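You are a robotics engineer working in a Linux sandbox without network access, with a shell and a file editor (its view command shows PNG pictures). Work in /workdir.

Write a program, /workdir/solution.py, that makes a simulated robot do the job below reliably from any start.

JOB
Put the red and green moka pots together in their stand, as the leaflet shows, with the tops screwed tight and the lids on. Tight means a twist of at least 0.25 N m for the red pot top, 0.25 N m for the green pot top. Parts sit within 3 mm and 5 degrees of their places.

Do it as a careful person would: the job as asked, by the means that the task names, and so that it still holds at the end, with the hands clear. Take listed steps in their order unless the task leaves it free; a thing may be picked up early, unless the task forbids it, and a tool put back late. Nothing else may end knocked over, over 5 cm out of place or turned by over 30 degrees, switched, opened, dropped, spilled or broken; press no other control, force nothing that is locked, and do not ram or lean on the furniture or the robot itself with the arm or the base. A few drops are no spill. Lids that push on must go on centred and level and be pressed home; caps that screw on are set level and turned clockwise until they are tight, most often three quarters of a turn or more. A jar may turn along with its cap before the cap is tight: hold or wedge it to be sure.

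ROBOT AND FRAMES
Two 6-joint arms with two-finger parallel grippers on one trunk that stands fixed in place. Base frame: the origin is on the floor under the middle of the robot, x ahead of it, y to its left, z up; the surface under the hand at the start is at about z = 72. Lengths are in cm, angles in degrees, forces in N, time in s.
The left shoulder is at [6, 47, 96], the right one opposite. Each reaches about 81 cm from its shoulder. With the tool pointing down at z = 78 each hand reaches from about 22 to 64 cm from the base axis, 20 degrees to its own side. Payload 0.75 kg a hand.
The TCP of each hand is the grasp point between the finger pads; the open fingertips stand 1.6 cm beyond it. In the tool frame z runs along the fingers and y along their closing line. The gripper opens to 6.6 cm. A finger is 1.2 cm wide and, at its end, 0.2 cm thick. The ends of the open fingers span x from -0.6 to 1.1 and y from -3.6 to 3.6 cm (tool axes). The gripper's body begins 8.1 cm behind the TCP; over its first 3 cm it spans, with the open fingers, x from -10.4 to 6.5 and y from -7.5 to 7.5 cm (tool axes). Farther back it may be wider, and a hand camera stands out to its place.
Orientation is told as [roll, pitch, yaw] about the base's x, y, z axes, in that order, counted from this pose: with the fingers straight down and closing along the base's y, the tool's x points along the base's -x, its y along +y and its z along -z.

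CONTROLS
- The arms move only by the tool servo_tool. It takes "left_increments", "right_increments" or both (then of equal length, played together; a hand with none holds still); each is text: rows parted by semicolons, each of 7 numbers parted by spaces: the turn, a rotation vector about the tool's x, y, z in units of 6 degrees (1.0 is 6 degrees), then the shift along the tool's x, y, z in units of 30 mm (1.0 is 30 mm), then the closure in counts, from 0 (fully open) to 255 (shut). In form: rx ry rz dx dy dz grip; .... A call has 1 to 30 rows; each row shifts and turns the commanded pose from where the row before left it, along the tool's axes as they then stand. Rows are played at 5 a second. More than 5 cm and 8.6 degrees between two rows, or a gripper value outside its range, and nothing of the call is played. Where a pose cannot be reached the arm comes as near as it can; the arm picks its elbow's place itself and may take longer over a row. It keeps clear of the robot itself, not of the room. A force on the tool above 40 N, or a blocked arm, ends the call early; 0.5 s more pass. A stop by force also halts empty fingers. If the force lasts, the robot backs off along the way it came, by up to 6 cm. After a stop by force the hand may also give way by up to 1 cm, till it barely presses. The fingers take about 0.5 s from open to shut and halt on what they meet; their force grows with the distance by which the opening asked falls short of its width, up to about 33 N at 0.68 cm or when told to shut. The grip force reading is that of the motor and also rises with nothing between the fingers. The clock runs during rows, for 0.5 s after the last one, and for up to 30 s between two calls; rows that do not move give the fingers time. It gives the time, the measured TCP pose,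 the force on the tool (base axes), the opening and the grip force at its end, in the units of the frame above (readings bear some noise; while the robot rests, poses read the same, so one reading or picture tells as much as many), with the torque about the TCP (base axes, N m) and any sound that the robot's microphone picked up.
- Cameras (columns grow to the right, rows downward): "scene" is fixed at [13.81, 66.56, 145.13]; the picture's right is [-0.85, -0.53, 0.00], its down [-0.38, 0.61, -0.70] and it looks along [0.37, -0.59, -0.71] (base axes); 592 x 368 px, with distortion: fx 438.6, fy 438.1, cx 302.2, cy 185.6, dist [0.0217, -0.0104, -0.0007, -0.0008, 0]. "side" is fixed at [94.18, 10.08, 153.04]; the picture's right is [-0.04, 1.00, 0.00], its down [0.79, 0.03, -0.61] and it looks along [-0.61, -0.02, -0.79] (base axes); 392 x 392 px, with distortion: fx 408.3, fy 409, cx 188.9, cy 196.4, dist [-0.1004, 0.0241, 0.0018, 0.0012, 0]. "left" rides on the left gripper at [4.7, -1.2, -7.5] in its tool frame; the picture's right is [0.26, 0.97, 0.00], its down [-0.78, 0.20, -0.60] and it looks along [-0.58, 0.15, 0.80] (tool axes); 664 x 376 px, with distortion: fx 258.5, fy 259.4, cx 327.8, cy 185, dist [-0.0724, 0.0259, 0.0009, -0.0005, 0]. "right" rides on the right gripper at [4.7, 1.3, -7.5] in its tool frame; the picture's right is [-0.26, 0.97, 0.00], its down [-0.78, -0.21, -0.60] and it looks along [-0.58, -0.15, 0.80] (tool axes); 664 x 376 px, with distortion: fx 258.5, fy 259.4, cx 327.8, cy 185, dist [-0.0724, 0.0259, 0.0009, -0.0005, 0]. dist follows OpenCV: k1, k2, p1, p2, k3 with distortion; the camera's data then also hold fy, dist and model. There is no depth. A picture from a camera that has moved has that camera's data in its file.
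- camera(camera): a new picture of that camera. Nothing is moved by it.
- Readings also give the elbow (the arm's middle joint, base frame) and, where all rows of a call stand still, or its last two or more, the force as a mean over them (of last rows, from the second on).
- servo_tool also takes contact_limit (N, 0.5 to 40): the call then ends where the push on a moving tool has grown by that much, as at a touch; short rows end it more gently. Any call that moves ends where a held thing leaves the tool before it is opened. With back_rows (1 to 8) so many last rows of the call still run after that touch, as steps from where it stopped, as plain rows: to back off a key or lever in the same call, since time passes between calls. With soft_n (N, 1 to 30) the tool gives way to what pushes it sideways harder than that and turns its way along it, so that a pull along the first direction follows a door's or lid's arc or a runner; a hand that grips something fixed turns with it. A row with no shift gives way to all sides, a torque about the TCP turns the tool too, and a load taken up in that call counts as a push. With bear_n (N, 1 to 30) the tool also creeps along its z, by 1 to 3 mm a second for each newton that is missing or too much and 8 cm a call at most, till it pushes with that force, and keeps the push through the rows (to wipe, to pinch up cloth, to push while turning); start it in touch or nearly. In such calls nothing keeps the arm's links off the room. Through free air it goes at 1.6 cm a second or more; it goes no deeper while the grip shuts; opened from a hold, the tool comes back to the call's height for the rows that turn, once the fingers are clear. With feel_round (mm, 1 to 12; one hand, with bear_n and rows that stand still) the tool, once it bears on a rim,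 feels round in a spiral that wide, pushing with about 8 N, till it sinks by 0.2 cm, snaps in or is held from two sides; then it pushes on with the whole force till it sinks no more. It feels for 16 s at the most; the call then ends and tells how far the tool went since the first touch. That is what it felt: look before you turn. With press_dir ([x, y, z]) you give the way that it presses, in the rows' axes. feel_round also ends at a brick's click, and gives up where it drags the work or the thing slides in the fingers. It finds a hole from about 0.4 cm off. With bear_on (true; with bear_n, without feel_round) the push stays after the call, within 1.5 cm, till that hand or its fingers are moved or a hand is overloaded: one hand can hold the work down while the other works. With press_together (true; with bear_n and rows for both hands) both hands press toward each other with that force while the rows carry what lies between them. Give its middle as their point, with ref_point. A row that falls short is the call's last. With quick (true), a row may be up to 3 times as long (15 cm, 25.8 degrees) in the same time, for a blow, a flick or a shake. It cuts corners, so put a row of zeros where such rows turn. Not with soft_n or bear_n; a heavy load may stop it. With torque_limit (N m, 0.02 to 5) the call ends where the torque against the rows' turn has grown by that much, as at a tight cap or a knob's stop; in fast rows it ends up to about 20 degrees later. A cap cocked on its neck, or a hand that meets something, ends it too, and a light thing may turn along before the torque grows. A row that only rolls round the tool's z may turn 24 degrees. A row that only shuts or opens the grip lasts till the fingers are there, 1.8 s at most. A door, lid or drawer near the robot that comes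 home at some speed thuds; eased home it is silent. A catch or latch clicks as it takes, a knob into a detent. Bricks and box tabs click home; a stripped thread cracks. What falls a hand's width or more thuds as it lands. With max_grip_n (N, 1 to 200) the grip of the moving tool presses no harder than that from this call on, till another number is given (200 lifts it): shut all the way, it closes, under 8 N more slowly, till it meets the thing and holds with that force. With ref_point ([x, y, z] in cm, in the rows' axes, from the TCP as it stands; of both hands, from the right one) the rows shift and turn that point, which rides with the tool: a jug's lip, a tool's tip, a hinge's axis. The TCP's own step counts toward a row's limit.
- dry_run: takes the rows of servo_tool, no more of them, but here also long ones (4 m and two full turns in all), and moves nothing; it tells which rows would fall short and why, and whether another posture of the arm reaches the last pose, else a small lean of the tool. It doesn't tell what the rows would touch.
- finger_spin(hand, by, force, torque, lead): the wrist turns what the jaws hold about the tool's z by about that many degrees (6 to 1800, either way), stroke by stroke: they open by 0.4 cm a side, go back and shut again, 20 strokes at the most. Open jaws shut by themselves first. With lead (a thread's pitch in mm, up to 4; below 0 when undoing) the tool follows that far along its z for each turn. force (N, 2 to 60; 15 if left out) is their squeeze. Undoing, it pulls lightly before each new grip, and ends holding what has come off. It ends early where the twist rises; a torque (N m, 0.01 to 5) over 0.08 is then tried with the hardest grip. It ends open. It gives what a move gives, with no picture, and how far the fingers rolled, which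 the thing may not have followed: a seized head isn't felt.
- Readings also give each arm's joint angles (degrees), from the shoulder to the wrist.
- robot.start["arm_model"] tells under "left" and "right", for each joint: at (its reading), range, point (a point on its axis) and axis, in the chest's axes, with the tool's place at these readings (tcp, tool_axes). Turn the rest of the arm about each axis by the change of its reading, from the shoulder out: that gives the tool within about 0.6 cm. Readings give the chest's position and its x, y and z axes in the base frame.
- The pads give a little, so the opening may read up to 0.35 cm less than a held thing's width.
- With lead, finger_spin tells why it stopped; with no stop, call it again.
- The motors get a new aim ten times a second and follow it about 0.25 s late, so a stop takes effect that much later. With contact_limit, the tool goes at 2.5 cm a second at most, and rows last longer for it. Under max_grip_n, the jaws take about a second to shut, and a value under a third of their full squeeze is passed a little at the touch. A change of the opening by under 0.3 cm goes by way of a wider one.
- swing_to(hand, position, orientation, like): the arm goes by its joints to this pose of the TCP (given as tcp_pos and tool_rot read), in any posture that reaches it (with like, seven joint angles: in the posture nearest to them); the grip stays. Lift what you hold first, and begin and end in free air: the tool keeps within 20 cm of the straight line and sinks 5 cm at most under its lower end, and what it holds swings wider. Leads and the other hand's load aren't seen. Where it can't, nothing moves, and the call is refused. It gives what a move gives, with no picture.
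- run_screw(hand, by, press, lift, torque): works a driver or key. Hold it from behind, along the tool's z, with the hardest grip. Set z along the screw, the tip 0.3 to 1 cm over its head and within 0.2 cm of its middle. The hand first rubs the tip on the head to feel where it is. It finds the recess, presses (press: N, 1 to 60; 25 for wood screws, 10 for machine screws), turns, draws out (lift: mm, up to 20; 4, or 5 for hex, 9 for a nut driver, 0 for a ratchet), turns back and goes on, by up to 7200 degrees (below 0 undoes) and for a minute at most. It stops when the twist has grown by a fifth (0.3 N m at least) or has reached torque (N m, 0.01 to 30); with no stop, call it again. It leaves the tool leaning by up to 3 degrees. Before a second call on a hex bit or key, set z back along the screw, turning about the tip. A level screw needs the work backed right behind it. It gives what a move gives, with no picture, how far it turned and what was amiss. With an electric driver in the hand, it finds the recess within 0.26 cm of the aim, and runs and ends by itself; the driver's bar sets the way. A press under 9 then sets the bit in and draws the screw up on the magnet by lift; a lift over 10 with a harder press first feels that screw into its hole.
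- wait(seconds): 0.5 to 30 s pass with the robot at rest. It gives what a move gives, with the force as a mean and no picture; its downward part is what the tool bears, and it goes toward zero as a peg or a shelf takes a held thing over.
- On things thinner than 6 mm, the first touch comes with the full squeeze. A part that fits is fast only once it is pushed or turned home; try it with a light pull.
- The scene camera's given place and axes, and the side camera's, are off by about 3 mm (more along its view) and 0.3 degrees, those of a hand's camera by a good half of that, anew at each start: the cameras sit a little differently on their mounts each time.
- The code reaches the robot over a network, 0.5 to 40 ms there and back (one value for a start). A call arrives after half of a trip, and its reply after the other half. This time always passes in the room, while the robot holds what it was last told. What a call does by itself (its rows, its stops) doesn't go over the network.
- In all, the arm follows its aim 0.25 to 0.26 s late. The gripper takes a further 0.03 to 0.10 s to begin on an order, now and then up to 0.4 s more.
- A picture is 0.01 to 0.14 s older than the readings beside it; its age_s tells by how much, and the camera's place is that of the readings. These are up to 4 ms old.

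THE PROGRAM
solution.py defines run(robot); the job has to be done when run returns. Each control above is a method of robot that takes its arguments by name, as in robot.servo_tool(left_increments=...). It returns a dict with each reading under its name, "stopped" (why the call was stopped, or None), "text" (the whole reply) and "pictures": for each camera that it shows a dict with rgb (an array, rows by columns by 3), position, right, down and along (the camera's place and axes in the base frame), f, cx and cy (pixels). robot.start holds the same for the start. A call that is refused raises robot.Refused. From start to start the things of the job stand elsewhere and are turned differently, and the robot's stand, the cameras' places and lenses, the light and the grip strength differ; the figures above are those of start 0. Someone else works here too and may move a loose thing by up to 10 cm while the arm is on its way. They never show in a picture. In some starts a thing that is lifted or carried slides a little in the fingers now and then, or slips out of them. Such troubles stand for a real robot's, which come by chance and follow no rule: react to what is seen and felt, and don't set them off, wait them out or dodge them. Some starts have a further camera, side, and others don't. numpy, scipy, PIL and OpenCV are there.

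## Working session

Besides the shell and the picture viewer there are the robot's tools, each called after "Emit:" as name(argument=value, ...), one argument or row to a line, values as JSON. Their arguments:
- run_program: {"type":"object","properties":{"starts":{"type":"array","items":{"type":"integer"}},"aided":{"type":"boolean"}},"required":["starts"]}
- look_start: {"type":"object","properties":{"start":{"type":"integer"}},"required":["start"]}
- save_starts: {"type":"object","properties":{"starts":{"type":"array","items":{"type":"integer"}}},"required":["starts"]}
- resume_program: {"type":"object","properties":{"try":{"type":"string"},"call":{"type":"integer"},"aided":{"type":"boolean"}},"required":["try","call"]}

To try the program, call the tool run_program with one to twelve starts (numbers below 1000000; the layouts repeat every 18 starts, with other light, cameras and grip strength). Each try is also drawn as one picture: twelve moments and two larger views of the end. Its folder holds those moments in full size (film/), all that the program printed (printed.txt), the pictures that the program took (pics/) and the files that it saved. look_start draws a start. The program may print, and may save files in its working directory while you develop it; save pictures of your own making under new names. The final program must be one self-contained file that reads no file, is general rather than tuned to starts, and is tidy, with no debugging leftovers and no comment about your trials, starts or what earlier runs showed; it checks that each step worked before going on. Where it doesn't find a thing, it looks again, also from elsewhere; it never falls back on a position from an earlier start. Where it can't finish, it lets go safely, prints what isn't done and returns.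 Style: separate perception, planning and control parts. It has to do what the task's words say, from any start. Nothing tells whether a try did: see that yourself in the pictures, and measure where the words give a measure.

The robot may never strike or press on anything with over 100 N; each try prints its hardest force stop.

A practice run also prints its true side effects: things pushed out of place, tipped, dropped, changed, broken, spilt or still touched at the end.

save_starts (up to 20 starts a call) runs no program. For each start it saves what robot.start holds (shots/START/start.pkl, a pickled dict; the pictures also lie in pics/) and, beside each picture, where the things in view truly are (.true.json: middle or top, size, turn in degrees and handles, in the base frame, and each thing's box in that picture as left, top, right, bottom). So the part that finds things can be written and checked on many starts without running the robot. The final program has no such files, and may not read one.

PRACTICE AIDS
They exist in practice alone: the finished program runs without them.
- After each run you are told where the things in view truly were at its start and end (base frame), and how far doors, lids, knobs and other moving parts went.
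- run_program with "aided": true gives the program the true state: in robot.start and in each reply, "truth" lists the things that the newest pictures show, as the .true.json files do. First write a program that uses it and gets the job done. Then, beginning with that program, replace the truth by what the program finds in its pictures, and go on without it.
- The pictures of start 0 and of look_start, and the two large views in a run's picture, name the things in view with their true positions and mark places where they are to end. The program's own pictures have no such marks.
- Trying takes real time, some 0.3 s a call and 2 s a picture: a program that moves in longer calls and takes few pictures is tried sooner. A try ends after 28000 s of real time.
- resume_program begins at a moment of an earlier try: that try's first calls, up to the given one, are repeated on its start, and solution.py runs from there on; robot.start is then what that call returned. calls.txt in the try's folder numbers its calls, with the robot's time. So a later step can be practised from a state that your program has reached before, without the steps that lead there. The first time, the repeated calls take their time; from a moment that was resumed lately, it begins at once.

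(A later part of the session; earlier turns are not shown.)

```bash
cd /workdir; cat src/d_detect.py; cat exp/k3.py; cat exp/j1.py; cat exp/dbg.py; cat exp/go.py
```

```text
# ======================================================================================
# Perception: finding the things
# ======================================================================================

BOARD_HEIGHT = 73.2  # about; it is measured
RESTING_HEIGHTS = (0.0, -1.2, POCKET_FLOOR, STAND_SIZE[2])  # over the board: it, the table, a pocket, the stand
LEAST_SUPPORT = 0.42  # share of an outline that must lie on edges
BOARD_OUTLINE = Outline.rectangle(*BOARD_SIZE, 0.0, 1.0)
STAND_OUTLINE = sum((Outline.rings([(radius, STAND_SIZE[2])]).shifted([along, 0, 0])
                     for along, radius in POCKETS.values()), Outline.rectangle(*STAND_SIZE, 0.3))

# Blueness, greenness and lightness, counted from the board's.
BOARD_TINT, WOOD, COFFEE = (0.0, 0.0, 0.0), (-0.5, -0.02, -0.05), (-0.75, -0.03, -0.15)
WHITE, DARK_METAL = (-0.2, 0.0, 0.27), (-0.2, 0.01, -0.3)
PAINT = {"large": (-0.75, -0.21, -0.1), "small": (-0.09, 0.21, -0.1)}
SHADED_PAINT = {"large": (-0.47, -0.11, -0.6), "small": (-0.18, 0.09, -0.6)}


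def patches(shape):
    """What a part looks like from above: inner radius, outer radius, height and tint of its patches."""
    return {"boiler": [(0.0, 1.3, shape.height, DARK_METAL)],
            "funnel": [(0.0, 1.3, shape.rings[0][1], COFFEE)],
            "gasket": [(shape.radius - 0.5, shape.radius - 0.2, 0.8, WHITE), (0.0, 0.9, 0.55, BOARD_TINT)],
            "plate": [(0.7, 1.3, 0.15, WHITE)],
            "top": [(0.8, 2.0, shape.height, SHADED_PAINT[shape.size])],
            "lid": [(1.2, 2.2, 0.8, PAINT[shape.size])]}[shape.kind]


@dataclass(eq=False)
class Thing:
    outline: Outline
    pose: Pose          # of its foot; a top's x axis points along its handle
    shape: Shape = None

    def __str__(self):
        return str(self.shape or "stand")

    @property
    def middle(self):
        """The middle of a part's upper rim."""
        return self.pose.to_world([0.0, 0.0, self.shape.rings[0][1]])


def tints(tone):
    red, green, blue = np.moveaxis(np.log(tone + 0.05), -1, 0)
    return np.stack([blue - red, green - (red + blue) / 2, (red + green + blue) / 3], -1)


def likeness(tint, wanted):
    """From 1 for the wanted tint down to 0 for a very different one."""
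    spread = np.array([0.07, 0.04, 0.35]) + [0.2, 0.25, 0.0] * np.abs(wanted)
    return 1 / (1 + (((tint - wanted) / spread) ** 2).sum(-1) / 4)


def balanced(views, board):
    """The views that show enough of the board, with their tints counted from the board's."""
    ticks = (np.arange(1 - size / 2, size / 2 - 0.9, 0.5) for size in BOARD_SIZE)
    points = board.to_world(np.stack(np.meshgrid(*ticks, [0.0]), -1).reshape(-1, 3))
    kept = []
    for view in views:
        tint = tints(view.tone)
        seen = sample(tint, view.project(points))[view.sees(points)]
        if len(seen) > 150:
            view.tint = np.float32(tint - np.median(seen[seen[:, 0] >= np.median(seen[:, 0])], axis=0))
            kept.append(view)
    return kept


class Chart:
    """Views redrawn from straight above, as they meet level planes."""

    def __init__(self, views, middle, half_size, cell):
        self.views, self.cell, self.layers = views, cell, {}
        xs, ys = (centre + np.arange(-half, half + cell / 2, cell) for centre, half in zip(middle, half_size))
        self.grid = np.stack(np.meshgrid(xs, ys, [middle[2]], indexing="ij"), -1)[:, :, 0]

    def layer(self, height):
        """Sums over the views, at this height: their weights, tints and doubled edge directions."""
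        height = round(height, 2)
        if height not in self.layers:
            coarse = cv2.resize(self.grid, None, fx=0.25, fy=0.25) + UP * height
            shares = [self.share(view, coarse) for view in self.views]
            self.layers[height] = np.dstack([sum(planes) for planes in zip(*shares)])
        return self.layers[height]

    def share(self, view, coarse):
        ray, size = view.camera.point - coarse, self.grid.shape[1::-1]
        sharpness = cv2.resize(np.float32(20 * ray[..., 2] / (ray ** 2).sum(2)).clip(0, 1), size)
        pixels = cv2.resize(np.float32(view.project(coarse)), size)
        tone, free, tint = (cv2.remap(image, pixels, None, cv2.INTER_LINEAR)
                            for image in (view.tone, view.free, view.tint))
        weight, soft = (free > 0.99) * sharpness ** 2, cv2.GaussianBlur(tone, (5, 5), 0.8)
        by_x, by_y = (cv2.Sobel(soft, -1, *order, scale=1 / 8) for order in ((0, 1), (1, 0)))
        cos, sin = (cv2.transform(part, np.ones((1, 3))) for part in (by_x ** 2 - by_y ** 2, 2 * by_x * by_y))
        gain = weight / (cv2.magnitude(cos, sin) + 0.025 ** 2)
        return [weight, *(weight * plane for plane in cv2.split(tint)), gain * cos, gain * sin]

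    def offsets(self, reach):
        ticks = np.arange(-math.ceil(reach / self.cell), math.ceil(reach / self.cell) + 1) * self.cell
        return np.meshgrid(ticks, ticks, indexing="ij")

    @staticmethod
    def gather(image, kernel):
        return cv2.filter2D(np.float32(image), -1, np.float32(kernel), borderType=cv2.BORDER_CONSTANT)

    def tint(self, height):
        sums = self.layer(height)
        return sums[..., 1:4] / (sums[..., :1] + 1e-4)

    def patch_tint(self, inner, outer, height):
        distance = np.hypot(*self.offsets(outer))
        kernel = (distance >= inner) & (distance <= outer)
        sums = self.gather(self.layer(height)[..., :4], kernel / kernel.sum())
        return sums[..., 1:] / (sums[..., :1] + 1e-3)

    def ring_score(self, radius, height):
        """For each place: how much of a ring around it lies on edges, from -1 to 1."""
        x, y = self.offsets(radius + 3 * self.cell)
        kernel, angle = np.exp(-((np.hypot(x, y) - radius) / self.cell) ** 2), 2 * np.arctan2(y, x)
        kernel, sums = kernel / kernel.sum(), self.layer(height)
        edges = self.gather(sums[..., 4], kernel * np.cos(angle)) + self.gather(sums[..., 5], kernel * np.sin(angle))
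        return edges / (self.gather(sums[..., 0], kernel) + 0.1)

    def part_score(self, shape, lift):
        """For each place: how much it looks as if this part stood there, `lift` over the board."""
        score = sum(radius * self.ring_score(radius, height + lift) for radius, height in shape.rings)
        score = score / sum(radius for radius, _ in shape.rings)
        if shape.kind == "plate":  # unlike a gasket, it has no hole
            score -= self.ring_score(shape.radius - 0.7, 0.15 + lift).clip(0)
        score = score.clip(0)
        for inner, outer, height, tint in patches(shape):
            score = score * likeness(self.patch_tint(inner, outer, height + lift), tint)
        return score

    def best_box(self, merit, size, yaws):
        """The box in which the merit stands out most from the merit just around it, and by how much."""
        x, y = self.offsets(norm(size) / 2 + 3)
        scores = []
        for yaw in yaws:
            beyond = np.maximum(np.abs(x * math.cos(yaw) + y * math.sin(yaw)) - size[0] / 2,
                                np.abs(y * math.cos(yaw) - x * math.sin(yaw)) - size[1] / 2)
            inside, around = beyond < 0, (beyond > 0) & (beyond < 2)
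            scores.append(self.gather(merit, inside / inside.sum() - around / around.sum()))
        which, row, column = np.unravel_index(np.argmax(scores), (len(yaws),) + merit.shape)
        return upright(self.grid[row, column], yaws[which]), np.max(scores)


def glimpse_board(views):
    """Where the blue board lies, roughly, or None. Its x axis points to the robot's left."""
    for view in views:
        view.tint = np.float32(tints(view.tone))
    chart = Chart(views, (45.0, 0.0, BOARD_HEIGHT), (35, 65), 0.5)
    blue, green, _ = cv2.split(chart.tint(0.0))
    pose, contrast = chart.best_box((blue - 2 * np.abs(green)).clip(0, 0.2), BOARD_SIZE, rad(np.arange(60, 121, 2)))
    return pose if contrast > 0.02 else None


def find_board(views):
    pose = glimpse_board(views)
    if pose is None:
        return None
    fit = fit_outline(views, BOARD_OUTLINE, pose, [1, 1, 0.3, 1e-4, 1e-4, 0.03], reaches=(10, 6, 4, 3, 2))
    return Thing(BOARD_OUTLINE, fit.pose)


def find_stand(views, board):
    """The stand, with its x axis pointing from the large pocket to the small one, or None."""
    chart = Chart(balanced(views, board), board.point, (24, 34), 0.25)
    tint = chart.tint(STAND_SIZE[2])
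    pose, _ = chart.best_box(likeness(tint, WOOD) * (1 - likeness(tint, BOARD_TINT)), STAND_SIZE[:2],
                             rad(np.arange(0, 180, 3)))
    fits = [fit_outline(chart.views, STAND_OUTLINE, pose.turned(UP * flip, pose.point),
                        [1, 1, 0.2, 1e-4, 1e-4, 0.05], reaches=(8, 5, 3, 2, 1.5)) for flip in (0, np.pi)]
    best = max(fits, key=lambda fit: fit.support)
    return Thing(STAND_OUTLINE, best.pose) if best.support > 0.4 else None


def handle_yaw(views, shape, foot):
    """The bearing of a top's handle, from the edges of its bar and of the spout opposite."""
    rim = shape.radius
    outline = Outline.lines([[(rim + 0.3, y), (rim + 2.0, y)] for y in (-0.38, 0.38)], shape.height - 1.0, 0.1)
    outline += Outline.lines([[(-rim - 0.5, 0), (-rim + 0.1, y)] for y in (-0.85, 0.85)], shape.height, 0.1)
    yaws = rad(np.arange(0, 360, 1.5))
    axes = np.array([turn(UP * yaw).T for yaw in yaws])
    scores = edge_scores(views, foot + outline.points @ axes, outline.tangents @ axes)
    return yaws[ndimage.gaussian_filter1d(scores, 1.5, mode="wrap").argmax()]


def find_parts(views, board, shapes, taken=(), lifts=(0.0,), near=None):
    """Those of the parts that show in the views, away from the things that are `taken`."""
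    area = (board.point, (22, 33)) if near is None else (at_height(near, board.point[2]), (17, 17))
    chart = Chart(balanced(views, board), *area, 0.125)
    to_holder = np.min([norm(chart.grid - board.to_world(place), axis=2) for place in HOLDERS], axis=0)
    candidates = []
    for i, shape in enumerate(shapes):
        for lift in {*lifts, RAIL_HEIGHT * (shape.kind == "plate")}:
            score = chart.part_score(shape, lift) * (shape.kind == "funnel" or to_holder > 2.0)
            peaks = (score == ndimage.maximum_filter(score, 15)) & (score > 0.2)
            candidates += [(value, i, foot + UP * lift) for value, foot in zip(score[peaks], chart.grid[peaks])
                           if all(norm((foot - other.pose.point)[:2]) > other.shape.radius for other in taken)]
    sites, feet, scores = [], {}, np.zeros((len(shapes), len(candidates)))
    for value, i, foot in sorted(candidates, key=lambda candidate: -candidate[0]):
        site = next((j for j, other in enumerate(sites) if norm((foot - other)[:2]) < 3.3), len(sites))
        if site == len(sites):
            sites.append(foot)
        if value > scores[i, site]:
            scores[i, site], feet[i, site] = value, foot
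    found = {}
    for i, site in zip(*linear_sum_assignment(scores, maximize=True)):
        if scores[i, site] > 0.25:
            shape, outline = shapes[i], Outline.rings(shapes[i].rings)
            fit = fit_outline(chart.views, outline, upright(feet[i, site]), [0.3, 0.3, 0.02, 1e-4, 1e-4, 1e-4],
                              reaches=(3, 2, 1.5))
            if fit.support > 0.32:
                yaw = handle_yaw(chart.views, shape, fit.pose.point) if shape.kind == "top" else 0.0
                found[shape] = Thing(outline, upright(fit.pose.point, yaw), shape)
    return found


def shows(views, board, part):
    """Whether the views show a part at its place, by its edges and its colour."""
    inner, outer, height, tint = patches(part.shape)[0]
    chart = Chart(balanced(views, board), part.pose.point, (4, 4), 0.125)
    fit = fit_outline(views, part.outline, part.pose, [0.2, 0.2, 0.1, 0.01, 0.01, 1e-3], (2, 1.5))
    return (fit.support > LEAST_SUPPORT and bool(chart.views)
            and likeness(chart.patch_tint(inner, outer, height)[32, 32], tint) > 0.45)


def measure(view, thing, span=0.8, rise=0.1, tilt=0.005):
    """The pose of a thing that is about where it is thought to be, or None if it isn't there.

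    It may be `span` to the side, `rise` higher or lower, and tilted by `tilt`.
    """
    spread = [1, 1, rise, tilt, tilt, 1e-3 if thing.shape else 0.03]
    fits = [fit_outline([view], thing.outline, pose, spread, reaches=(3, 2.5, 2, 1.5, 1.5))
            for pose in [thing.pose, *search_outline(view, thing.outline, thing.pose, span)]]
    fit = max(fits, key=lambda fit: fit.support - 0.1 * norm(fit.pose.point - thing.pose.point))
    return fit.pose if fit.seen > 0.1 and fit.support > LEAST_SUPPORT else None


def both(job,size):
    G['R'].camera(camera='scene');T=G['R'].truth
    a,b=T[NAMES['top',size]],T[NAMES['boiler',size]]
    r=(b['yaw']-a['yaw'])%360
    if 'last' in G: G['tot']+=(r-G['last']+15)%360-15
    else: G['tot']=0
    G['last']=r
    return 'tilt %s boiler %s stand %s tot %.0f'%(a['tilt'],b['yaw'],T['pot stand']['centre'][:2],G['tot'])
CJ=rad([1/300,1/250,1/450,1/100,1/200,0])
def screw(job,top):
    global SCREWING_DEPTH
    sh=top.shape;SCREWING_DEPTH=sh.height-2.4;width=sh.held_width-.2
    def rep(tag,t=True):
        A=job.arm;L=A.readings;d=A.side;h=level(A.chain.heading(A.pose.point));F=np.array(L[d+'_contact_force'])
        print(tag,'tip %.2f'%(A.pose.point[2]-1.6-top.pose.point[2]),'F r %.0f t %.0f z %.0f'%(F@h,F@np.cross(UP,h),F[2]),'Mz',L[d+'_moment'][2],'dq6 %.2f'%deg(A.joints-A.command)[5],'w',L[d+'_grip_width'],'ht %.1f'%deg(A.pose.tilt),both(job,sh.size) if t else '',file=G['out'],flush=True)
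    G['out']=open('exp.txt','a');mode=int(os.getcwd().split('start')[-1])%3 if 'start' in os.getcwd() else int(job.readings['chest position'][2]*1000)%3
    print('mode',mode,['inward','tangential','outward'][mode],file=G['out'])
    for stroke in range(4):
        job.look_at_top(top);A=job.arm
        job.close_on(job.planner.screwing_grip(A.side,top),SCREWING_DEPTH,width,200,top);grasp=A.pose.inverse@top.pose
        rep('grip');A.press(11)
        s=A.roll(A.roll_room,torque_limit=SEATED_TWIST,rest=0);rep('rolled %s'%bool(s))
        if s and A.roll_room>rad(130):
            A.press(23);A.play([A.command]*4);rep('p23',0)
            h=level(A.chain.heading(A.pose.point));d=[-h,np.cross(UP,h),h][mode]
            for lat,n in ((0,7),(6,4),(6,4),(4,3)):
                J=A.chain.state(A.joints)[1];F=d*lat;s=A.play([A.command+CJ*(J.T@np.r_[F,np.cross(UP*-7.0,F)])]*3);rep('lat +%d %s'%(lat,s),0)
                for i in range(n):
                    if s or A.twist>.68 or A.pose.point[2]-1.6-top.pose.point[2]<1.2: s=s or 'done';break
                    s=A.roll(rad(7),rest=3);rep('  r%d %s'%(i,s))
                if s: break
            A.relax();job.open_and_rise(width,SCREWING_DEPTH+1);rep('end');break
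        top.pose=upright(top.pose.point,(A.pose@grasp).yaw);job.open_and_rise(width,SCREWING_DEPTH)
    raise Impasse('dev')
Job.screw=screw
Job.left_undone=lambda j:[]
_loose=Bench.loose
Bench.loose=lambda b:[p for p in _loose(b) if p.shape.size=='small' and p.shape.kind!='lid']
Rec.limit,Rec.most=1000,800
def run(robot): dev_run(robot)
# dev wrapper: records pictures, fits, truth and job states
import time,traceback,copy,os,sys
NAMES={('boiler','large'):'large boiler',('boiler','small'):'small boiler',('funnel','large'):'large filled funnel',('funnel','small'):'small filled funnel',('gasket','large'):'large gasket',('gasket','small'):'small gasket',('plate','large'):'large filter plate',('plate','small'):'small filter plate',('top','large'):'red pot top',('top','small'):'green pot top',('lid','large'):'red pot lid',('lid','small'):'green pot lid'}
G={'fits':[]};LOG=open('log.txt','w')
def log(*a): print(*a,file=LOG,flush=True)
def tfoot(thing):
    T=G['R'].truth;n=NAMES[thing.shape.kind,thing.shape.size] if thing.shape else 'pot stand'
    if n not in T: return None,None
    t=T[n];c=at_height(t['centre'],t['foot_top_z'][0])
    return (c+1.6*level(rad(t['yaw'])) if thing.shape and thing.shape.kind=='top' else c),t
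_fit=fit_outline
def fit_outline(*a,**k):
    G.setdefault('all',[]).append(_fit(*a,**k));return G['all'][-1]
_measure=measure
def measure(view,thing,*a,**k):
    prior=thing.pose;G['all']=[];r=_measure(view,thing,*a,**k);f=next((x for x in G['all'] if x.pose is r),None) or max(G['all'],key=lambda x:x.support);c,t=tfoot(thing);who=sys._getframe(1).f_code.co_name;who2=sys._getframe(2).f_code.co_name
    i=len(G['R'].log)-1
    G['fits'].append(dict(kw=k,pic=i,who=who,who2=who2,key=thing.shape and (thing.shape.kind,thing.shape.size),prior=(prior.point,prior.axes),fit=(f.pose.point,f.pose.axes),support=f.support,seen=f.seen,free=np.packbits(view.free>.5),cal=G['job'].arms[view.side].calibration.values.copy()))
    log('  [%d #%d] %s/%s %s'%(i,G['R'].n,who2,who,thing),f.pose.point,'d',f.pose.point-prior.point,'tilt',deg(f.pose.axes[:2,2]).round(1),'sup %.2f seen %.2f'%(f.support,f.seen),'' if r else 'NONE','' if c is None else '| true %s off %s t%s y%s'%(c.round(1),f.pose.point-c,t['tilt'],t['yaw']))
    return r
def state(job):
    b=job.bench;P=lambda p:(p.point,p.axes);h=job.hold
    return dict(arms={s:(a.calibration.values,a.command,a.command_known,a.closure) for s,a in job.arms.items()},side=job.arm.side,board=P(b.board.pose),stand=P(b.stand.pose),parts={(s.kind,s.size):P(p.pose) for s,p in b.parts.items()},placed=[(s.kind,s.size) for s in b.placed],tight=[(s.kind,s.size) for s in job.tight],aimed=[(s.kind,s.size) for s in job.aimed],home=job.stand_home,drags=job.drags,hold=h and ((h.part.shape.kind,h.part.shape.size),dict(vars(h.move)),P(h.grasp)),model=job.readings['arm_model'])
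def restore(job,S):
    for s,a in job.arms.items(): a.calibration.values,a.command,a.command_known,a.closure=S['arms'][s]
    job.arm=job.arms[S['side']]
    job.bench=b=Bench(Thing(BOARD_OUTLINE,Pose(*S['board'])),Thing(STAND_OUTLINE,Pose(*S['stand'])),{SHAPES[k]:Thing(Outline.rings(SHAPES[k].rings),Pose(*p),SHAPES[k]) for k,p in S['parts'].items()})
    b.placed={SHAPES[k] for k in S['placed']};job.tight={SHAPES[k] for k in S['tight']};job.aimed={SHAPES[k] for k in S.get('aimed',[])};job.stand_home=S['home'];job.drags=S['drags']
    job.planner=Planner({s:a.chain for s,a in job.arms.items()},b)
    if S['hold']:
        k,m,g=S['hold'];job.hold=Hold(b.parts[SHAPES[k]],Move(**m),Pose(*g),job.arm.look());job.measure_hold(job.hold.view)
def wrapm(cls,name,before=None,after=None):
    f=getattr(cls,name)
    def g(s,*a,**k):
        n=G['R'].n
        if before: before(s,*a,**k)
        r=f(s,*a,**k)
        if after: after(s,n,r,*a,**k)
        return r
    g.__code__=g.__code__.replace(co_name=name);setattr(cls,name,g)
def brief(A):
    L=A.readings;d=A.side;P=A.pose
    return 'p %s F %s M %s w %s %s'%(P.point,L[d+'_contact_force'],L[d+'_moment'],L[d+'_grip_width'],L[d+'_finger_force'])
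def b_step(job):
    n=G['R'].n+G['n0'];G['states'][n]=copy.deepcopy(state(job));log('== step at call',n,'t %.0f real %.0f'%(job.readings['time_s'],time.time()-G['t0']))
    if G.get('stop') and G['stop'](job): raise Impasse('dev stop')
wrapm(Job,'step',b_step)
wrapm(Job,'recover',lambda j,s,c:log('!! SETBACK',c,s,'| lost',s.lost))
wrapm(Planner,'move',after=lambda p,n,m,part:log('pick',part,m and '%s lean %.0f yaw %.0f->%.0f cost %.1f spot %s'%(m.side,deg(m.lean),deg(m.pick_yaw),deg(m.place_yaw),m.cost,m.spot)))
wrapm(Job,'drag_stand',lambda j,s:log('drag',s))
wrapm(Arm,'settle',after=lambda A,n,r,goal,tip=(0,0,0),**k:log('  settle',r,G['R'].n-n,A.error(goal,tip)[:3],deg(A.error(goal,tip)[3:])))
wrapm(Arm,'sink',after=lambda A,n,r,goal,tip=(0,0,0),**k:log('  sink left %.2f'%r,G['R'].n-n,A.error(goal,tip)[:2],brief(A)))
def b_rise(A,*a,**k): G['p']=A.pose.point
wrapm(Arm,'rise',b_rise,lambda A,n,r,*a,**k:log('  rise',G['R'].n-n,A.pose.point-G['p'],r or ''))
wrapm(Arm,'set_opening',after=lambda A,n,r,*a,**k:log('  grip',a,brief(A),r or ''))
def b_roll(A,*a,**k): G['room']=A.roll_room
wrapm(Arm,'roll',b_roll,lambda A,n,r,ang,*a,**k:log('  roll %.0f did %.0f'%(deg(ang),deg(G['room']-A.roll_room)),k,'#',G['R'].n,brief(A),'tilt %.1f'%deg(A.pose.tilt),(r or '')[:90]))
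wrapm(Arm,'press',after=lambda A,n,r,f:log('  press',f,G['R'].n-n,brief(A),'tilt %.1f'%deg(A.pose.tilt)))
wrapm(Job,'measure_hold',after=lambda j,n,r,v:log('    grasp',j.hold.grasp.point,deg(j.hold.grasp.axes[:2,2]).round(1)))
_run=run
def dev_run(robot,resume=None,stop=None):
    R=G['R']=Rec(robot);G.update(states={},t0=time.time(),n0=0,stop=stop)
    init=Job.__init__
    if resume:
        S=pickle.load(open('/workdir/runs/%s/states.pkl'%resume[0],'rb'))[resume[1]];G['n0']=resume[1];R.start=dict(R.start,arm_model=S['model'])
        Job.first_survey=lambda job:restore(job,S)
    def init2(job,r): init(job,r);G['job']=job
    Job.__init__=init2
    try: _run(R)
    except Exception: traceback.print_exc(file=sys.stdout)
    finally:
        print('calls',R.n,'pics',len(R.log),'t',R.last['time_s'],'real %.0f'%(time.time()-G['t0']))
        pickle.dump(G['states'],open('states.pkl','wb'));R.save(fits=G['fits'])
import pickle,time
np.set_printoptions(precision=2,suppress=True,linewidth=200)
class Rec:
    """records pictures and truth"""
    limit,most,t0=3000,1900,time.time()
    def __init__(s,robot):
        s.r=robot;s.start=robot.start;s.Refused=robot.Refused;s.last=dict(robot.start);s.log=[];s.truth={};s.tag='';s.n=0;s.note(robot.start);s.f=open('trace.txt','w')
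    def note(s,r):
        for t in (r.get('truth') or []): s.truth[t['name']]=t
    def __getattr__(s,name):
        def f(**k):
            if time.time()-s.t0>s.limit or s.n>s.most: raise SystemError('dev limit')
            r=getattr(s.r,name)(**k);s.last.update(r);s.note(r);s.n+=1
            if name!='camera':
                d='left' if ('left_increments' in k or k.get('hand')=='left') else 'right'
                s.f.write(f"{s.n} {name} {d} rows {k.get(d+'_increments','').count(';')+1} { {a:b for a,b in k.items() if not a.endswith('increments')} } p {r.get(d+'_tcp_pos')} rot {r.get(d+'_tool_rot')} F {r.get(d+'_contact_force')} M {r.get(d+'_moment')} w {r.get(d+'_grip_width')} {r.get(d+'_finger_force')} {[l for l in r['text'].split(chr(10)) if not l.startswith(('left','right','chest','time','stops so'))]}\n");s.f.flush()
            if name=='camera': s.log.append(dict(tag=s.tag,n=s.n,cam=k['camera'],pic=r['pictures'][k['camera']],truth=dict(s.truth),read={k:v for k,v in s.last.items() if k not in('pictures','text','truth')}))
            return r
        return f
    def save(s,**k): pickle.dump(dict(log=s.log,model=s.start.get('arm_model'),**k),open('log.pkl','wb'))
def tr(R,*ns):
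    for n in ns:
        t=R.truth[n];print('   truth',n,t['centre'],'yaw',t['yaw'],'tilt',t['tilt'],t['foot_top_z'])
def show(A,tag):
    L=A.readings;d=A.side;P=A.pose
    print(tag,'#',A.robot.n,'p',P.point,'rpy',Rotation.from_matrix(P.axes@TOOL_DOWN).as_euler('xyz',degrees=True).round(1),'F',L[d+'_contact_force'],'M',L[d+'_moment'],'w',L[d+'_grip_width'],L[d+'_finger_force'],[l[:150] for l in L['text'].split('\n') if not l.startswith(('left','right','chest','time','stops so'))] or '')
CALX={'left':np.array([0.27,0.48,-0.33,-1.76,1.48,1.54,0.14,0.03,0.11,0.11,-0.28,-0.03]),'right':np.array([0.67,0.26,0,-1.15,-0.38,0.73,-0.08,0.08,-0.02,0.01,-0.11,-0.01])}
def arms0(robot):
    R=Rec(robot);rd=dict(robot.start)
    if 'arm_model' not in rd: rd['arm_model']=pickle.load(open('/workdir/shots/0/start.pkl','rb'))['arm_model']
    out=[]
    for s in('left','right'):
        A=Arm(R,rd,s);x=CALX[s].copy();x[:6]=rad(x[:6]);x[9:]=rad(x[9:]);A.calibration.values=x;out.append(A)
    return R,*out
DEBUG=[]
def run(robot): dev_run(robot)
```

```bash
cd /workdir; ls runs | tail -30
```

```text
019_start9
020_start16
021_start0
021_start34
022_start0
023_start16
023_start2
024_start36
024_start38
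024_start39
024_start52
025_start36
025_start38
025_start39
025_start52
026_start36
026_start38
026_start39
026_start40
026_start41
026_start52
027_start54
027_start55
027_start56
027_start57
027_start58
027_start59
027_start60
027_start61
027_start62
```

```bash
cd /workdir; for d in runs/027_start5[4-8]; do echo == $d; cat $d/exp.txt | cut -c1-150; done
```

```text
== runs/027_start54
mode 0 inward
grip tip 2.16 F r 1 t -1 z 2 Mz -0.01 dq6 -0.29 w 5.04 ht 0.3 tilt 1 boiler -138.0 stand [41.1, 8.7] tot 0
rolled False tip 1.83 F r 10 t 1 z 17 Mz 0.07 dq6 0.53 w 5.06 ht 0.3 tilt 0 boiler -142.0 stand [41.0, 8.7] tot 285
grip tip 2.41 F r -10 t -1 z 1 Mz 0.01 dq6 -0.24 w 5.11 ht 0.5 tilt 0 boiler -142.0 stand [41.0, 8.7] tot 285
rolled True tip 1.89 F r -8 t 0 z -0 Mz -0.07 dq6 0.00 w 5.05 ht 0.3 tilt 0 boiler -144.0 stand [41.0, 8.8] tot 554
grip tip 2.14 F r -8 t 0 z 2 Mz 0.0 dq6 0.07 w 5.07 ht 0.6 tilt 0 boiler -144.0 stand [41.0, 8.8] tot 554
rolled True tip 2.13 F r -7 t 0 z -2 Mz -0.01 dq6 0.00 w 5.09 ht 0.5 tilt 0 boiler -143.0 stand [41.0, 8.8] tot 556
p23 tip 2.01 F r 1 t 0 z 28 Mz -0.02 dq6 0.47 w 5.09 ht 0.2 
lat +0 None tip 2.02 F r 0 t 0 z 29 Mz 0.03 dq6 0.47 w 5.09 ht 0.2 
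  r0 None tip 2.01 F r -1 t -0 z 28 Mz 0.2 dq6 1.78 w 5.09 ht 0.2 tilt 0 boiler -144.0 stand [41.0, 8.8] tot 561
  r1 None tip 2.01 F r -14 t -0 z 24 Mz 0.23 dq6 1.55 w 5.09 ht 0.4 tilt 0 boiler -148.0 stand [41.0, 8.8] tot 564
  r2 None tip 2.01 F r 6 t 0 z 30 Mz 0.19 dq6 1.76 w 5.09 ht 0.3 tilt 0 boiler -154.0 stand [41.0, 8.8] tot 564
  r3 None tip 2.01 F r 1 t 1 z 28 Mz 0.21 dq6 1.97 w 5.09 ht 0.3 tilt 0 boiler -160.0 stand [41.0, 8.8] tot 565
  r4 None tip 2.01 F r -14 t 0 z 24 Mz 0.22 dq6 1.87 w 5.09 ht 0.3 tilt 0 boiler -166.0 stand [41.0, 8.8] tot 566
  r5 None tip 2.01 F r -10 t -1 z 25 Mz 0.25 dq6 1.99 w 5.09 ht 0.2 tilt 0 boiler -172.0 stand [41.0, 8.8] tot 567
  r6 None tip 2.00 F r 8 t 1 z 30 Mz 0.25 dq6 1.90 w 5.09 ht 0.2 tilt 0 boiler -178.0 stand [41.0, 8.8] tot 568
lat +6 None tip 2.01 F r 20 t 1 z 34 Mz 0.07 dq6 1.30 w 5.09 ht 0.2 
  r0 None tip 2.02 F r 4 t -0 z 28 Mz 0.3 dq6 2.04 w 5.09 ht 0.3 tilt 0 boiler 176.0 stand [41.0, 8.8] tot 569
  r1 None tip 2.02 F r 5 t -0 z 30 Mz 0.27 dq6 1.89 w 5.09 ht 0.4 tilt 0 boiler 170.0 stand [41.0, 8.8] tot 570
  r2 stopped in row 4 (left hand): the force on the tool passed its limit at 40 N (the readings are from after the stop); the commanded pose is now th
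end tip 7.83 F r -2 t -0 z -6 Mz -0.03 dq6 0.40 w 6.59 ht 0.3 tilt 0 boiler 165.0 stand [41.0, 8.8] tot 570
== runs/027_start55
mode 1 tangential
grip tip 2.38 F r 14 t 2 z 10 Mz 0.05 dq6 -0.53 w 5.09 ht 0.0 tilt 0 boiler -172.0 stand [40.6, 8.1] tot 0
rolled False tip 1.95 F r -7 t 1 z 16 Mz 0.08 dq6 0.28 w 5.08 ht 0.4 tilt 0 boiler -175.0 stand [40.6, 8.1] tot 281
grip tip 2.21 F r 14 t 1 z 8 Mz 0.0 dq6 -0.10 w 5.06 ht 0.1 tilt 0 boiler -175.0 stand [40.6, 8.1] tot 281
rolled True tip 1.97 F r 6 t 1 z 2 Mz -0.06 dq6 0.00 w 5.03 ht 0.3 tilt 0 boiler -177.0 stand [40.6, 8.1] tot 552
grip tip 2.36 F r -10 t 0 z 3 Mz 0.0 dq6 0.02 w 5.04 ht 0.6 tilt 1 boiler -177.0 stand [40.6, 8.1] tot 552
rolled True tip 2.22 F r 5 t -0 z 1 Mz -0.06 dq6 0.00 w 4.98 ht 0.3 tilt 0 boiler -176.0 stand [40.6, 8.1] tot 555
p23 tip 2.18 F r 1 t -1 z 30 Mz 0.01 dq6 0.17 w 4.98 ht 0.2 
lat +0 None tip 2.18 F r 1 t -1 z 30 Mz 0.01 dq6 0.17 w 4.98 ht 0.2 
  r0 None tip 2.18 F r 12 t -0 z 34 Mz 0.18 dq6 1.26 w 4.98 ht 0.2 tilt 0 boiler -178.0 stand [40.6, 8.1] tot 558
  r1 None tip 2.15 F r 11 t -1 z 34 Mz 0.26 dq6 1.54 w 4.98 ht 0.2 tilt 0 boiler -180.0 stand [40.6, 8.1] tot 563
  r2 None tip 2.18 F r -5 t -0 z 30 Mz 0.25 dq6 1.51 w 4.98 ht 0.2 tilt 0 boiler 175.0 stand [40.6, 8.1] tot 565
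  r3 None tip 2.17 F r 8 t 1 z 32 Mz 0.26 dq6 1.65 w 4.98 ht 0.2 tilt 0 boiler 171.0 stand [40.6, 8.1] tot 568
  r4 None tip 2.17 F r 7 t -0 z 33 Mz 0.42 dq6 2.31 w 4.98 ht 0.2 tilt 0 boiler 168.0 stand [40.6, 8.1] tot 571
  r5 None tip 2.16 F r 8 t -1 z 33 Mz 0.39 dq6 2.24 w 4.98 ht 0.2 tilt 0 boiler 162.0 stand [40.6, 8.2] tot 572
  r6 None tip 2.16 F r -1 t 0 z 30 Mz 0.38 dq6 2.00 w 4.98 ht 0.2 tilt 0 boiler 156.0 stand [40.6, 8.2] tot 573
lat +6 None tip 2.16 F r 0 t -5 z 31 Mz 0.15 dq6 1.04 w 4.98 ht 0.2 
  r0 None tip 2.15 F r -7 t -6 z 30 Mz 0.35 dq6 1.84 w 4.98 ht 0.3 tilt 0 boiler 149.0 stand [40.6, 8.2] tot 574
  r1 None tip 2.15 F r -10 t -6 z 28 Mz 0.48 dq6 2.35 w 4.98 ht 0.4 tilt 0 boiler 144.0 stand [40.6, 8.2] tot 575
  r2 None tip 2.15 F r 1 t -6 z 31 Mz 0.45 dq6 2.14 w 4.98 ht 0.4 tilt 0 boiler 137.0 stand [40.6, 8.2] tot 575
  r3 None tip 2.14 F r -13 t -4 z 27 Mz 0.34 dq6 1.73 w 4.98 ht 0.4 tilt 0 boiler 130.0 stand [40.6, 8.2] tot 576
lat +6 None tip 2.13 F r 5 t -12 z 33 Mz 0.26 dq6 0.94 w 4.98 ht 0.4 
  r0 stopped in row 3 (left hand): the force on the tool passed its limit at 40 N (the readings are from after the stop); the commanded pose is now th
end tip 7.74 F r -4 t 0 z -6 Mz 0.0 dq6 0.36 w 6.59 ht 0.3 tilt 0 boiler 125.0 stand [40.7, 8.2] tot 576
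== runs/027_start56
mode 2 outward
grip tip 2.43 F r 4 t -1 z 7 Mz -0.05 dq6 0.04 w 5.11 ht 1.1 tilt 0 boiler -26.0 stand [39.9, -3.7] tot 0
rolled False tip 1.99 F r -13 t -0 z 14 Mz 0.06 dq6 0.62 w 5.04 ht 0.8 tilt 0 boiler -29.0 stand [39.9, -3.7] tot 283
grip tip 2.29 F r -17 t -0 z 0 Mz 0.02 dq6 -0.17 w 5.1 ht 0.0 tilt 1 boiler -29.0 stand [39.9, -3.7] tot 284
rolled True tip 1.99 F r 9 t -1 z 4 Mz -0.13 dq6 0.00 w 5.06 ht 0.3 tilt 0 boiler -34.0 stand [40.0, -3.8] tot 552
grip tip 2.40 F r -14 t 1 z 1 Mz 0.04 dq6 0.20 w 5.05 ht 0.3 tilt 0 boiler -34.0 stand [40.0, -3.8] tot 552
rolled True tip 2.24 F r 10 t -1 z 3 Mz -0.17 dq6 0.00 w 5.03 ht 0.6 tilt 0 boiler -34.0 stand [40.0, -3.8] tot 556
p23 tip 2.23 F r -18 t -1 z 29 Mz -0.07 dq6 1.03 w 5.03 ht 0.7 
lat +0 None tip 2.23 F r -17 t -1 z 29 Mz -0.06 dq6 1.07 w 5.03 ht 0.7 
  r0 stopped in row 3 (left hand): the force on the tool passed its limit at 40 N (the readings are from after the stop); the commanded pose is now th
end tip 7.45 F r 2 t -1 z -6 Mz 0.02 dq6 0.26 w 6.6 ht 0.8 tilt 0 boiler -36.0 stand [40.0, -3.8] tot 558
== runs/027_start57
mode 0 inward
grip tip 2.15 F r -9 t 0 z 1 Mz -0.04 dq6 -0.00 w 5.0 ht 0.0 tilt 0 boiler -47.0 stand [40.2, 12.5] tot 0
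rolled False tip 1.78 F r 6 t 1 z 15 Mz 0.02 dq6 0.75 w 5.0 ht 0.3 tilt 0 boiler -50.0 stand [40.2, 12.5] tot 327
grip tip 2.41 F r 6 t 0 z 8 Mz -0.04 dq6 0.31 w 5.11 ht 0.1 tilt 0 boiler -50.0 stand [40.2, 12.5] tot 327
rolled False tip 1.86 F r -0 t -1 z 11 Mz 0.15 dq6 1.25 w 5.02 ht 0.3 tilt 0 boiler -52.0 stand [40.2, 12.5] tot 543
grip tip 2.21 F r -11 t -1 z 1 Mz -0.03 dq6 0.23 w 5.09 ht 0.2 tilt 0 boiler -52.0 stand [40.2, 12.5] tot 543
rolled True tip 2.13 F r -5 t 1 z -2 Mz -0.02 dq6 0.00 w 5.08 ht 0.2 tilt 0 boiler -47.0 stand [40.2, 12.5] tot 554
p23 tip 2.04 F r 6 t -1 z 30 Mz -0.08 dq6 0.11 w 5.08 ht 0.3 
lat +0 None tip 2.04 F r 5 t -1 z 30 Mz -0.03 dq6 0.11 w 5.08 ht 0.3 
  r0 None tip 2.04 F r -3 t -1 z 28 Mz 0.1 dq6 0.99 w 5.08 ht 0.2 tilt 0 boiler -48.0 stand [40.2, 12.5] tot 559
  r1 None tip 2.03 F r -5 t -2 z 26 Mz 0.18 dq6 1.21 w 5.08 ht 0.3 tilt 0 boiler -50.0 stand [40.2, 12.5] tot 563
  r2 None tip 2.04 F r -12 t -2 z 24 Mz 0.18 dq6 1.26 w 5.08 ht 0.5 tilt 0 boiler -54.0 stand [40.2, 12.6] tot 566
  r3 None tip 2.01 F r 9 t 0 z 35 Mz 0.36 dq6 1.80 w 5.08 ht 0.3 tilt 0 boiler -56.0 stand [40.2, 12.5] tot 571
  r4 None tip 2.01 F r 9 t 1 z 33 Mz 0.26 dq6 1.52 w 5.07 ht 0.4 tilt 0 boiler -59.0 stand [40.2, 12.5] tot 573
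  r5 None tip 2.00 F r -0 t 0 z 29 Mz 0.32 dq6 2.11 w 5.07 ht 0.2 tilt 0 boiler -64.0 stand [40.2, 12.5] tot 574
  r6 None tip 2.01 F r -8 t 0 z 27 Mz 0.3 dq6 1.62 w 5.07 ht 0.2 tilt 0 boiler -71.0 stand [40.2, 12.5] tot 575
lat +6 None tip 2.00 F r 7 t -0 z 32 Mz 0.14 dq6 0.93 w 5.07 ht 0.3 
  r0 None tip 2.02 F r 1 t -0 z 28 Mz 0.15 dq6 1.11 w 5.01 ht 0.5 tilt 0 boiler -73.0 stand [40.2, 12.6] tot 575
  r1 None tip 2.01 F r 10 t 2 z 32 Mz 0.31 dq6 1.76 w 5.0 ht 0.5 tilt 0 boiler -75.0 stand [40.2, 12.6] tot 575
  r2 None tip 2.01 F r 17 t 1 z 33 Mz 0.35 dq6 2.00 w 5.0 ht 0.4 tilt 0 boiler -80.0 stand [40.2, 12.6] tot 576
  r3 stopped in row 2 (left hand): the force on the tool passed its limit at 40 N (the readings are from after the stop); the commanded pose is now th
end tip 7.51 F r 2 t 0 z -4 Mz -0.01 dq6 0.64 w 6.55 ht 0.1 tilt 0 boiler -81.0 stand [40.2, 12.6] tot 576
== runs/027_start58
mode 1 tangential
grip tip 2.37 F r 4 t -0 z 7 Mz 0.02 dq6 0.21 w 5.08 ht 0.3 tilt 1 boiler -160.0 stand [40.5, 12.0] tot 0
rolled False tip 2.01 F r 8 t -1 z 18 Mz 0.12 dq6 0.34 w 5.06 ht 0.4 tilt 1 boiler -163.0 stand [40.5, 12.0] tot 221
grip tip 2.40 F r -4 t 1 z 3 Mz 0.05 dq6 -0.09 w 5.13 ht 0.3 tilt 0 boiler -164.0 stand [40.5, 12.2] tot 220
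rolled False tip 1.89 F r -8 t 0 z 12 Mz 0.18 dq6 1.01 w 5.07 ht 0.4 tilt 0 boiler -167.0 stand [40.4, 12.2] tot 544
grip tip 2.43 F r -10 t 2 z 2 Mz 0.01 dq6 0.07 w 5.04 ht 0.1 tilt 1 boiler -168.0 stand [40.4, 12.2] tot 544
rolled True tip 2.21 F r -3 t 1 z -1 Mz -0.08 dq6 0.00 w 4.99 ht 0.2 tilt 0 boiler -164.0 stand [40.4, 12.2] tot 554
p23 tip 2.16 F r 4 t -0 z 35 Mz 0.12 dq6 -0.06 w 4.99 ht 0.1 
lat +0 None tip 2.16 F r 4 t -1 z 36 Mz 0.12 dq6 -0.06 w 4.99 ht 0.1 
  r0 None tip 2.16 F r -3 t -0 z 34 Mz 0.19 dq6 0.80 w 4.99 ht 0.1 tilt 0 boiler -165.0 stand [40.4, 12.2] tot 559
  r1 None tip 2.14 F r 2 t -1 z 36 Mz 0.27 dq6 1.47 w 4.99 ht 0.1 tilt 0 boiler -167.0 stand [40.4, 12.2] tot 563
  r2 None tip 2.13 F r -9 t -1 z 33 Mz 0.37 dq6 1.35 w 4.99 ht 0.2 tilt 0 boiler -170.0 stand [40.4, 12.2] tot 568
  r3 None tip 2.12 F r 8 t -1 z 39 Mz 0.5 dq6 1.96 w 4.99 ht 0.2 tilt 0 boiler -173.0 stand [40.4, 12.3] tot 571
  r4 None tip 2.19 F r 0 t 0 z 0 Mz 0.04 dq6 2.18 w 4.99 ht 0.1 tilt 0 boiler -179.0 stand [40.4, 12.3] tot 572
  r5 None tip 2.19 F r 10 t 0 z 4 Mz 0.12 dq6 2.35 w 4.99 ht 0.1 tilt 0 boiler 174.0 stand [40.4, 12.3] tot 572
  r6 None tip 2.19 F r 3 t -1 z -1 Mz 0.11 dq6 2.50 w 4.99 ht 0.2 tilt 0 boiler 167.0 stand [40.4, 12.3] tot 571
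lat +6 None tip 2.19 F r 4 t -4 z 1 Mz 0.05 dq6 1.89 w 4.99 ht 0.3 
  r0 None tip 2.20 F r -3 t -3 z -0 Mz 0.11 dq6 2.00 w 4.99 ht 0.3 tilt 0 boiler 160.0 stand [40.6, 12.5] tot 572
  r1 None tip 2.19 F r -2 t -5 z 0 Mz 0.05 dq6 1.69 w 4.99 ht 0.3 tilt 0 boiler 153.0 stand [40.6, 12.5] tot 572
  r2 None tip 2.20 F r 3 t -3 z 0 Mz 0.07 dq6 2.06 w 4.99 ht 0.3 tilt 0 boiler 146.0 stand [40.6, 12.5] tot 572
  r3 None tip 2.22 F r -7 t -4 z -2 Mz 0.11 dq6 1.86 w 4.99 ht 0.3 tilt 1 boiler 139.0 stand [40.6, 12.6] tot 572
lat +6 None tip 2.24 F r 3 t -7 z 2 Mz 0.11 dq6 1.76 w 4.99 ht 0.7 
  r0 None tip 2.24 F r 8 t -7 z 4 Mz 0.2 dq6 2.27 w 4.99 ht 0.8 tilt 1 boiler 132.0 stand [40.9, 12.8] tot 571
  r1 None tip 2.23 F r -1 t -7 z 1 Mz 0.09 dq6 1.77 w 4.99 ht 1.0 tilt 1 boiler 125.0 stand [40.9, 12.8] tot 572
  r2 None tip 2.26 F r 1 t -6 z 3 Mz 0.15 dq6 1.99 w 4.99 ht 1.0 tilt 2 boiler 118.0 stand [41.0, 12.8] tot 571
  r3 None tip 2.29 F r 4 t -5 z 4 Mz 0.18 dq6 1.99 w 4.99 ht 1.0 tilt 3 boiler 111.0 stand [41.0, 12.8] tot 571
lat +4 None tip 2.31 F r 5 t -10 z 8 Mz 0.26 dq6 1.97 w 4.99 ht 1.3 
  r0 None tip 2.33 F r -3 t -8 z 7 Mz 0.21 dq6 2.17 w 4.99 ht 1.3 tilt 4 boiler 105.0 stand [41.0, 12.9] tot 572
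  r1 None tip 2.40 F r 2 t -8 z 7 Mz 0.2 dq6 2.15 w 4.99 ht 1.6 tilt 7 boiler 98.0 stand [41.0, 12.9] tot 572
  r2 None tip 2.45 F r -6 t -6 z 6 Mz 0.17 dq6 2.16 w 4.99 ht 1.7 tilt 9 boiler 91.0 stand [41.0, 12.9] tot 572
end tip 14.98 F r 11 t -1 z -1 Mz 0.01 dq6 2.20 w 6.59 ht 13.9 tilt 107 boiler 44.0 stand [41.1, 12.9] tot 844
```

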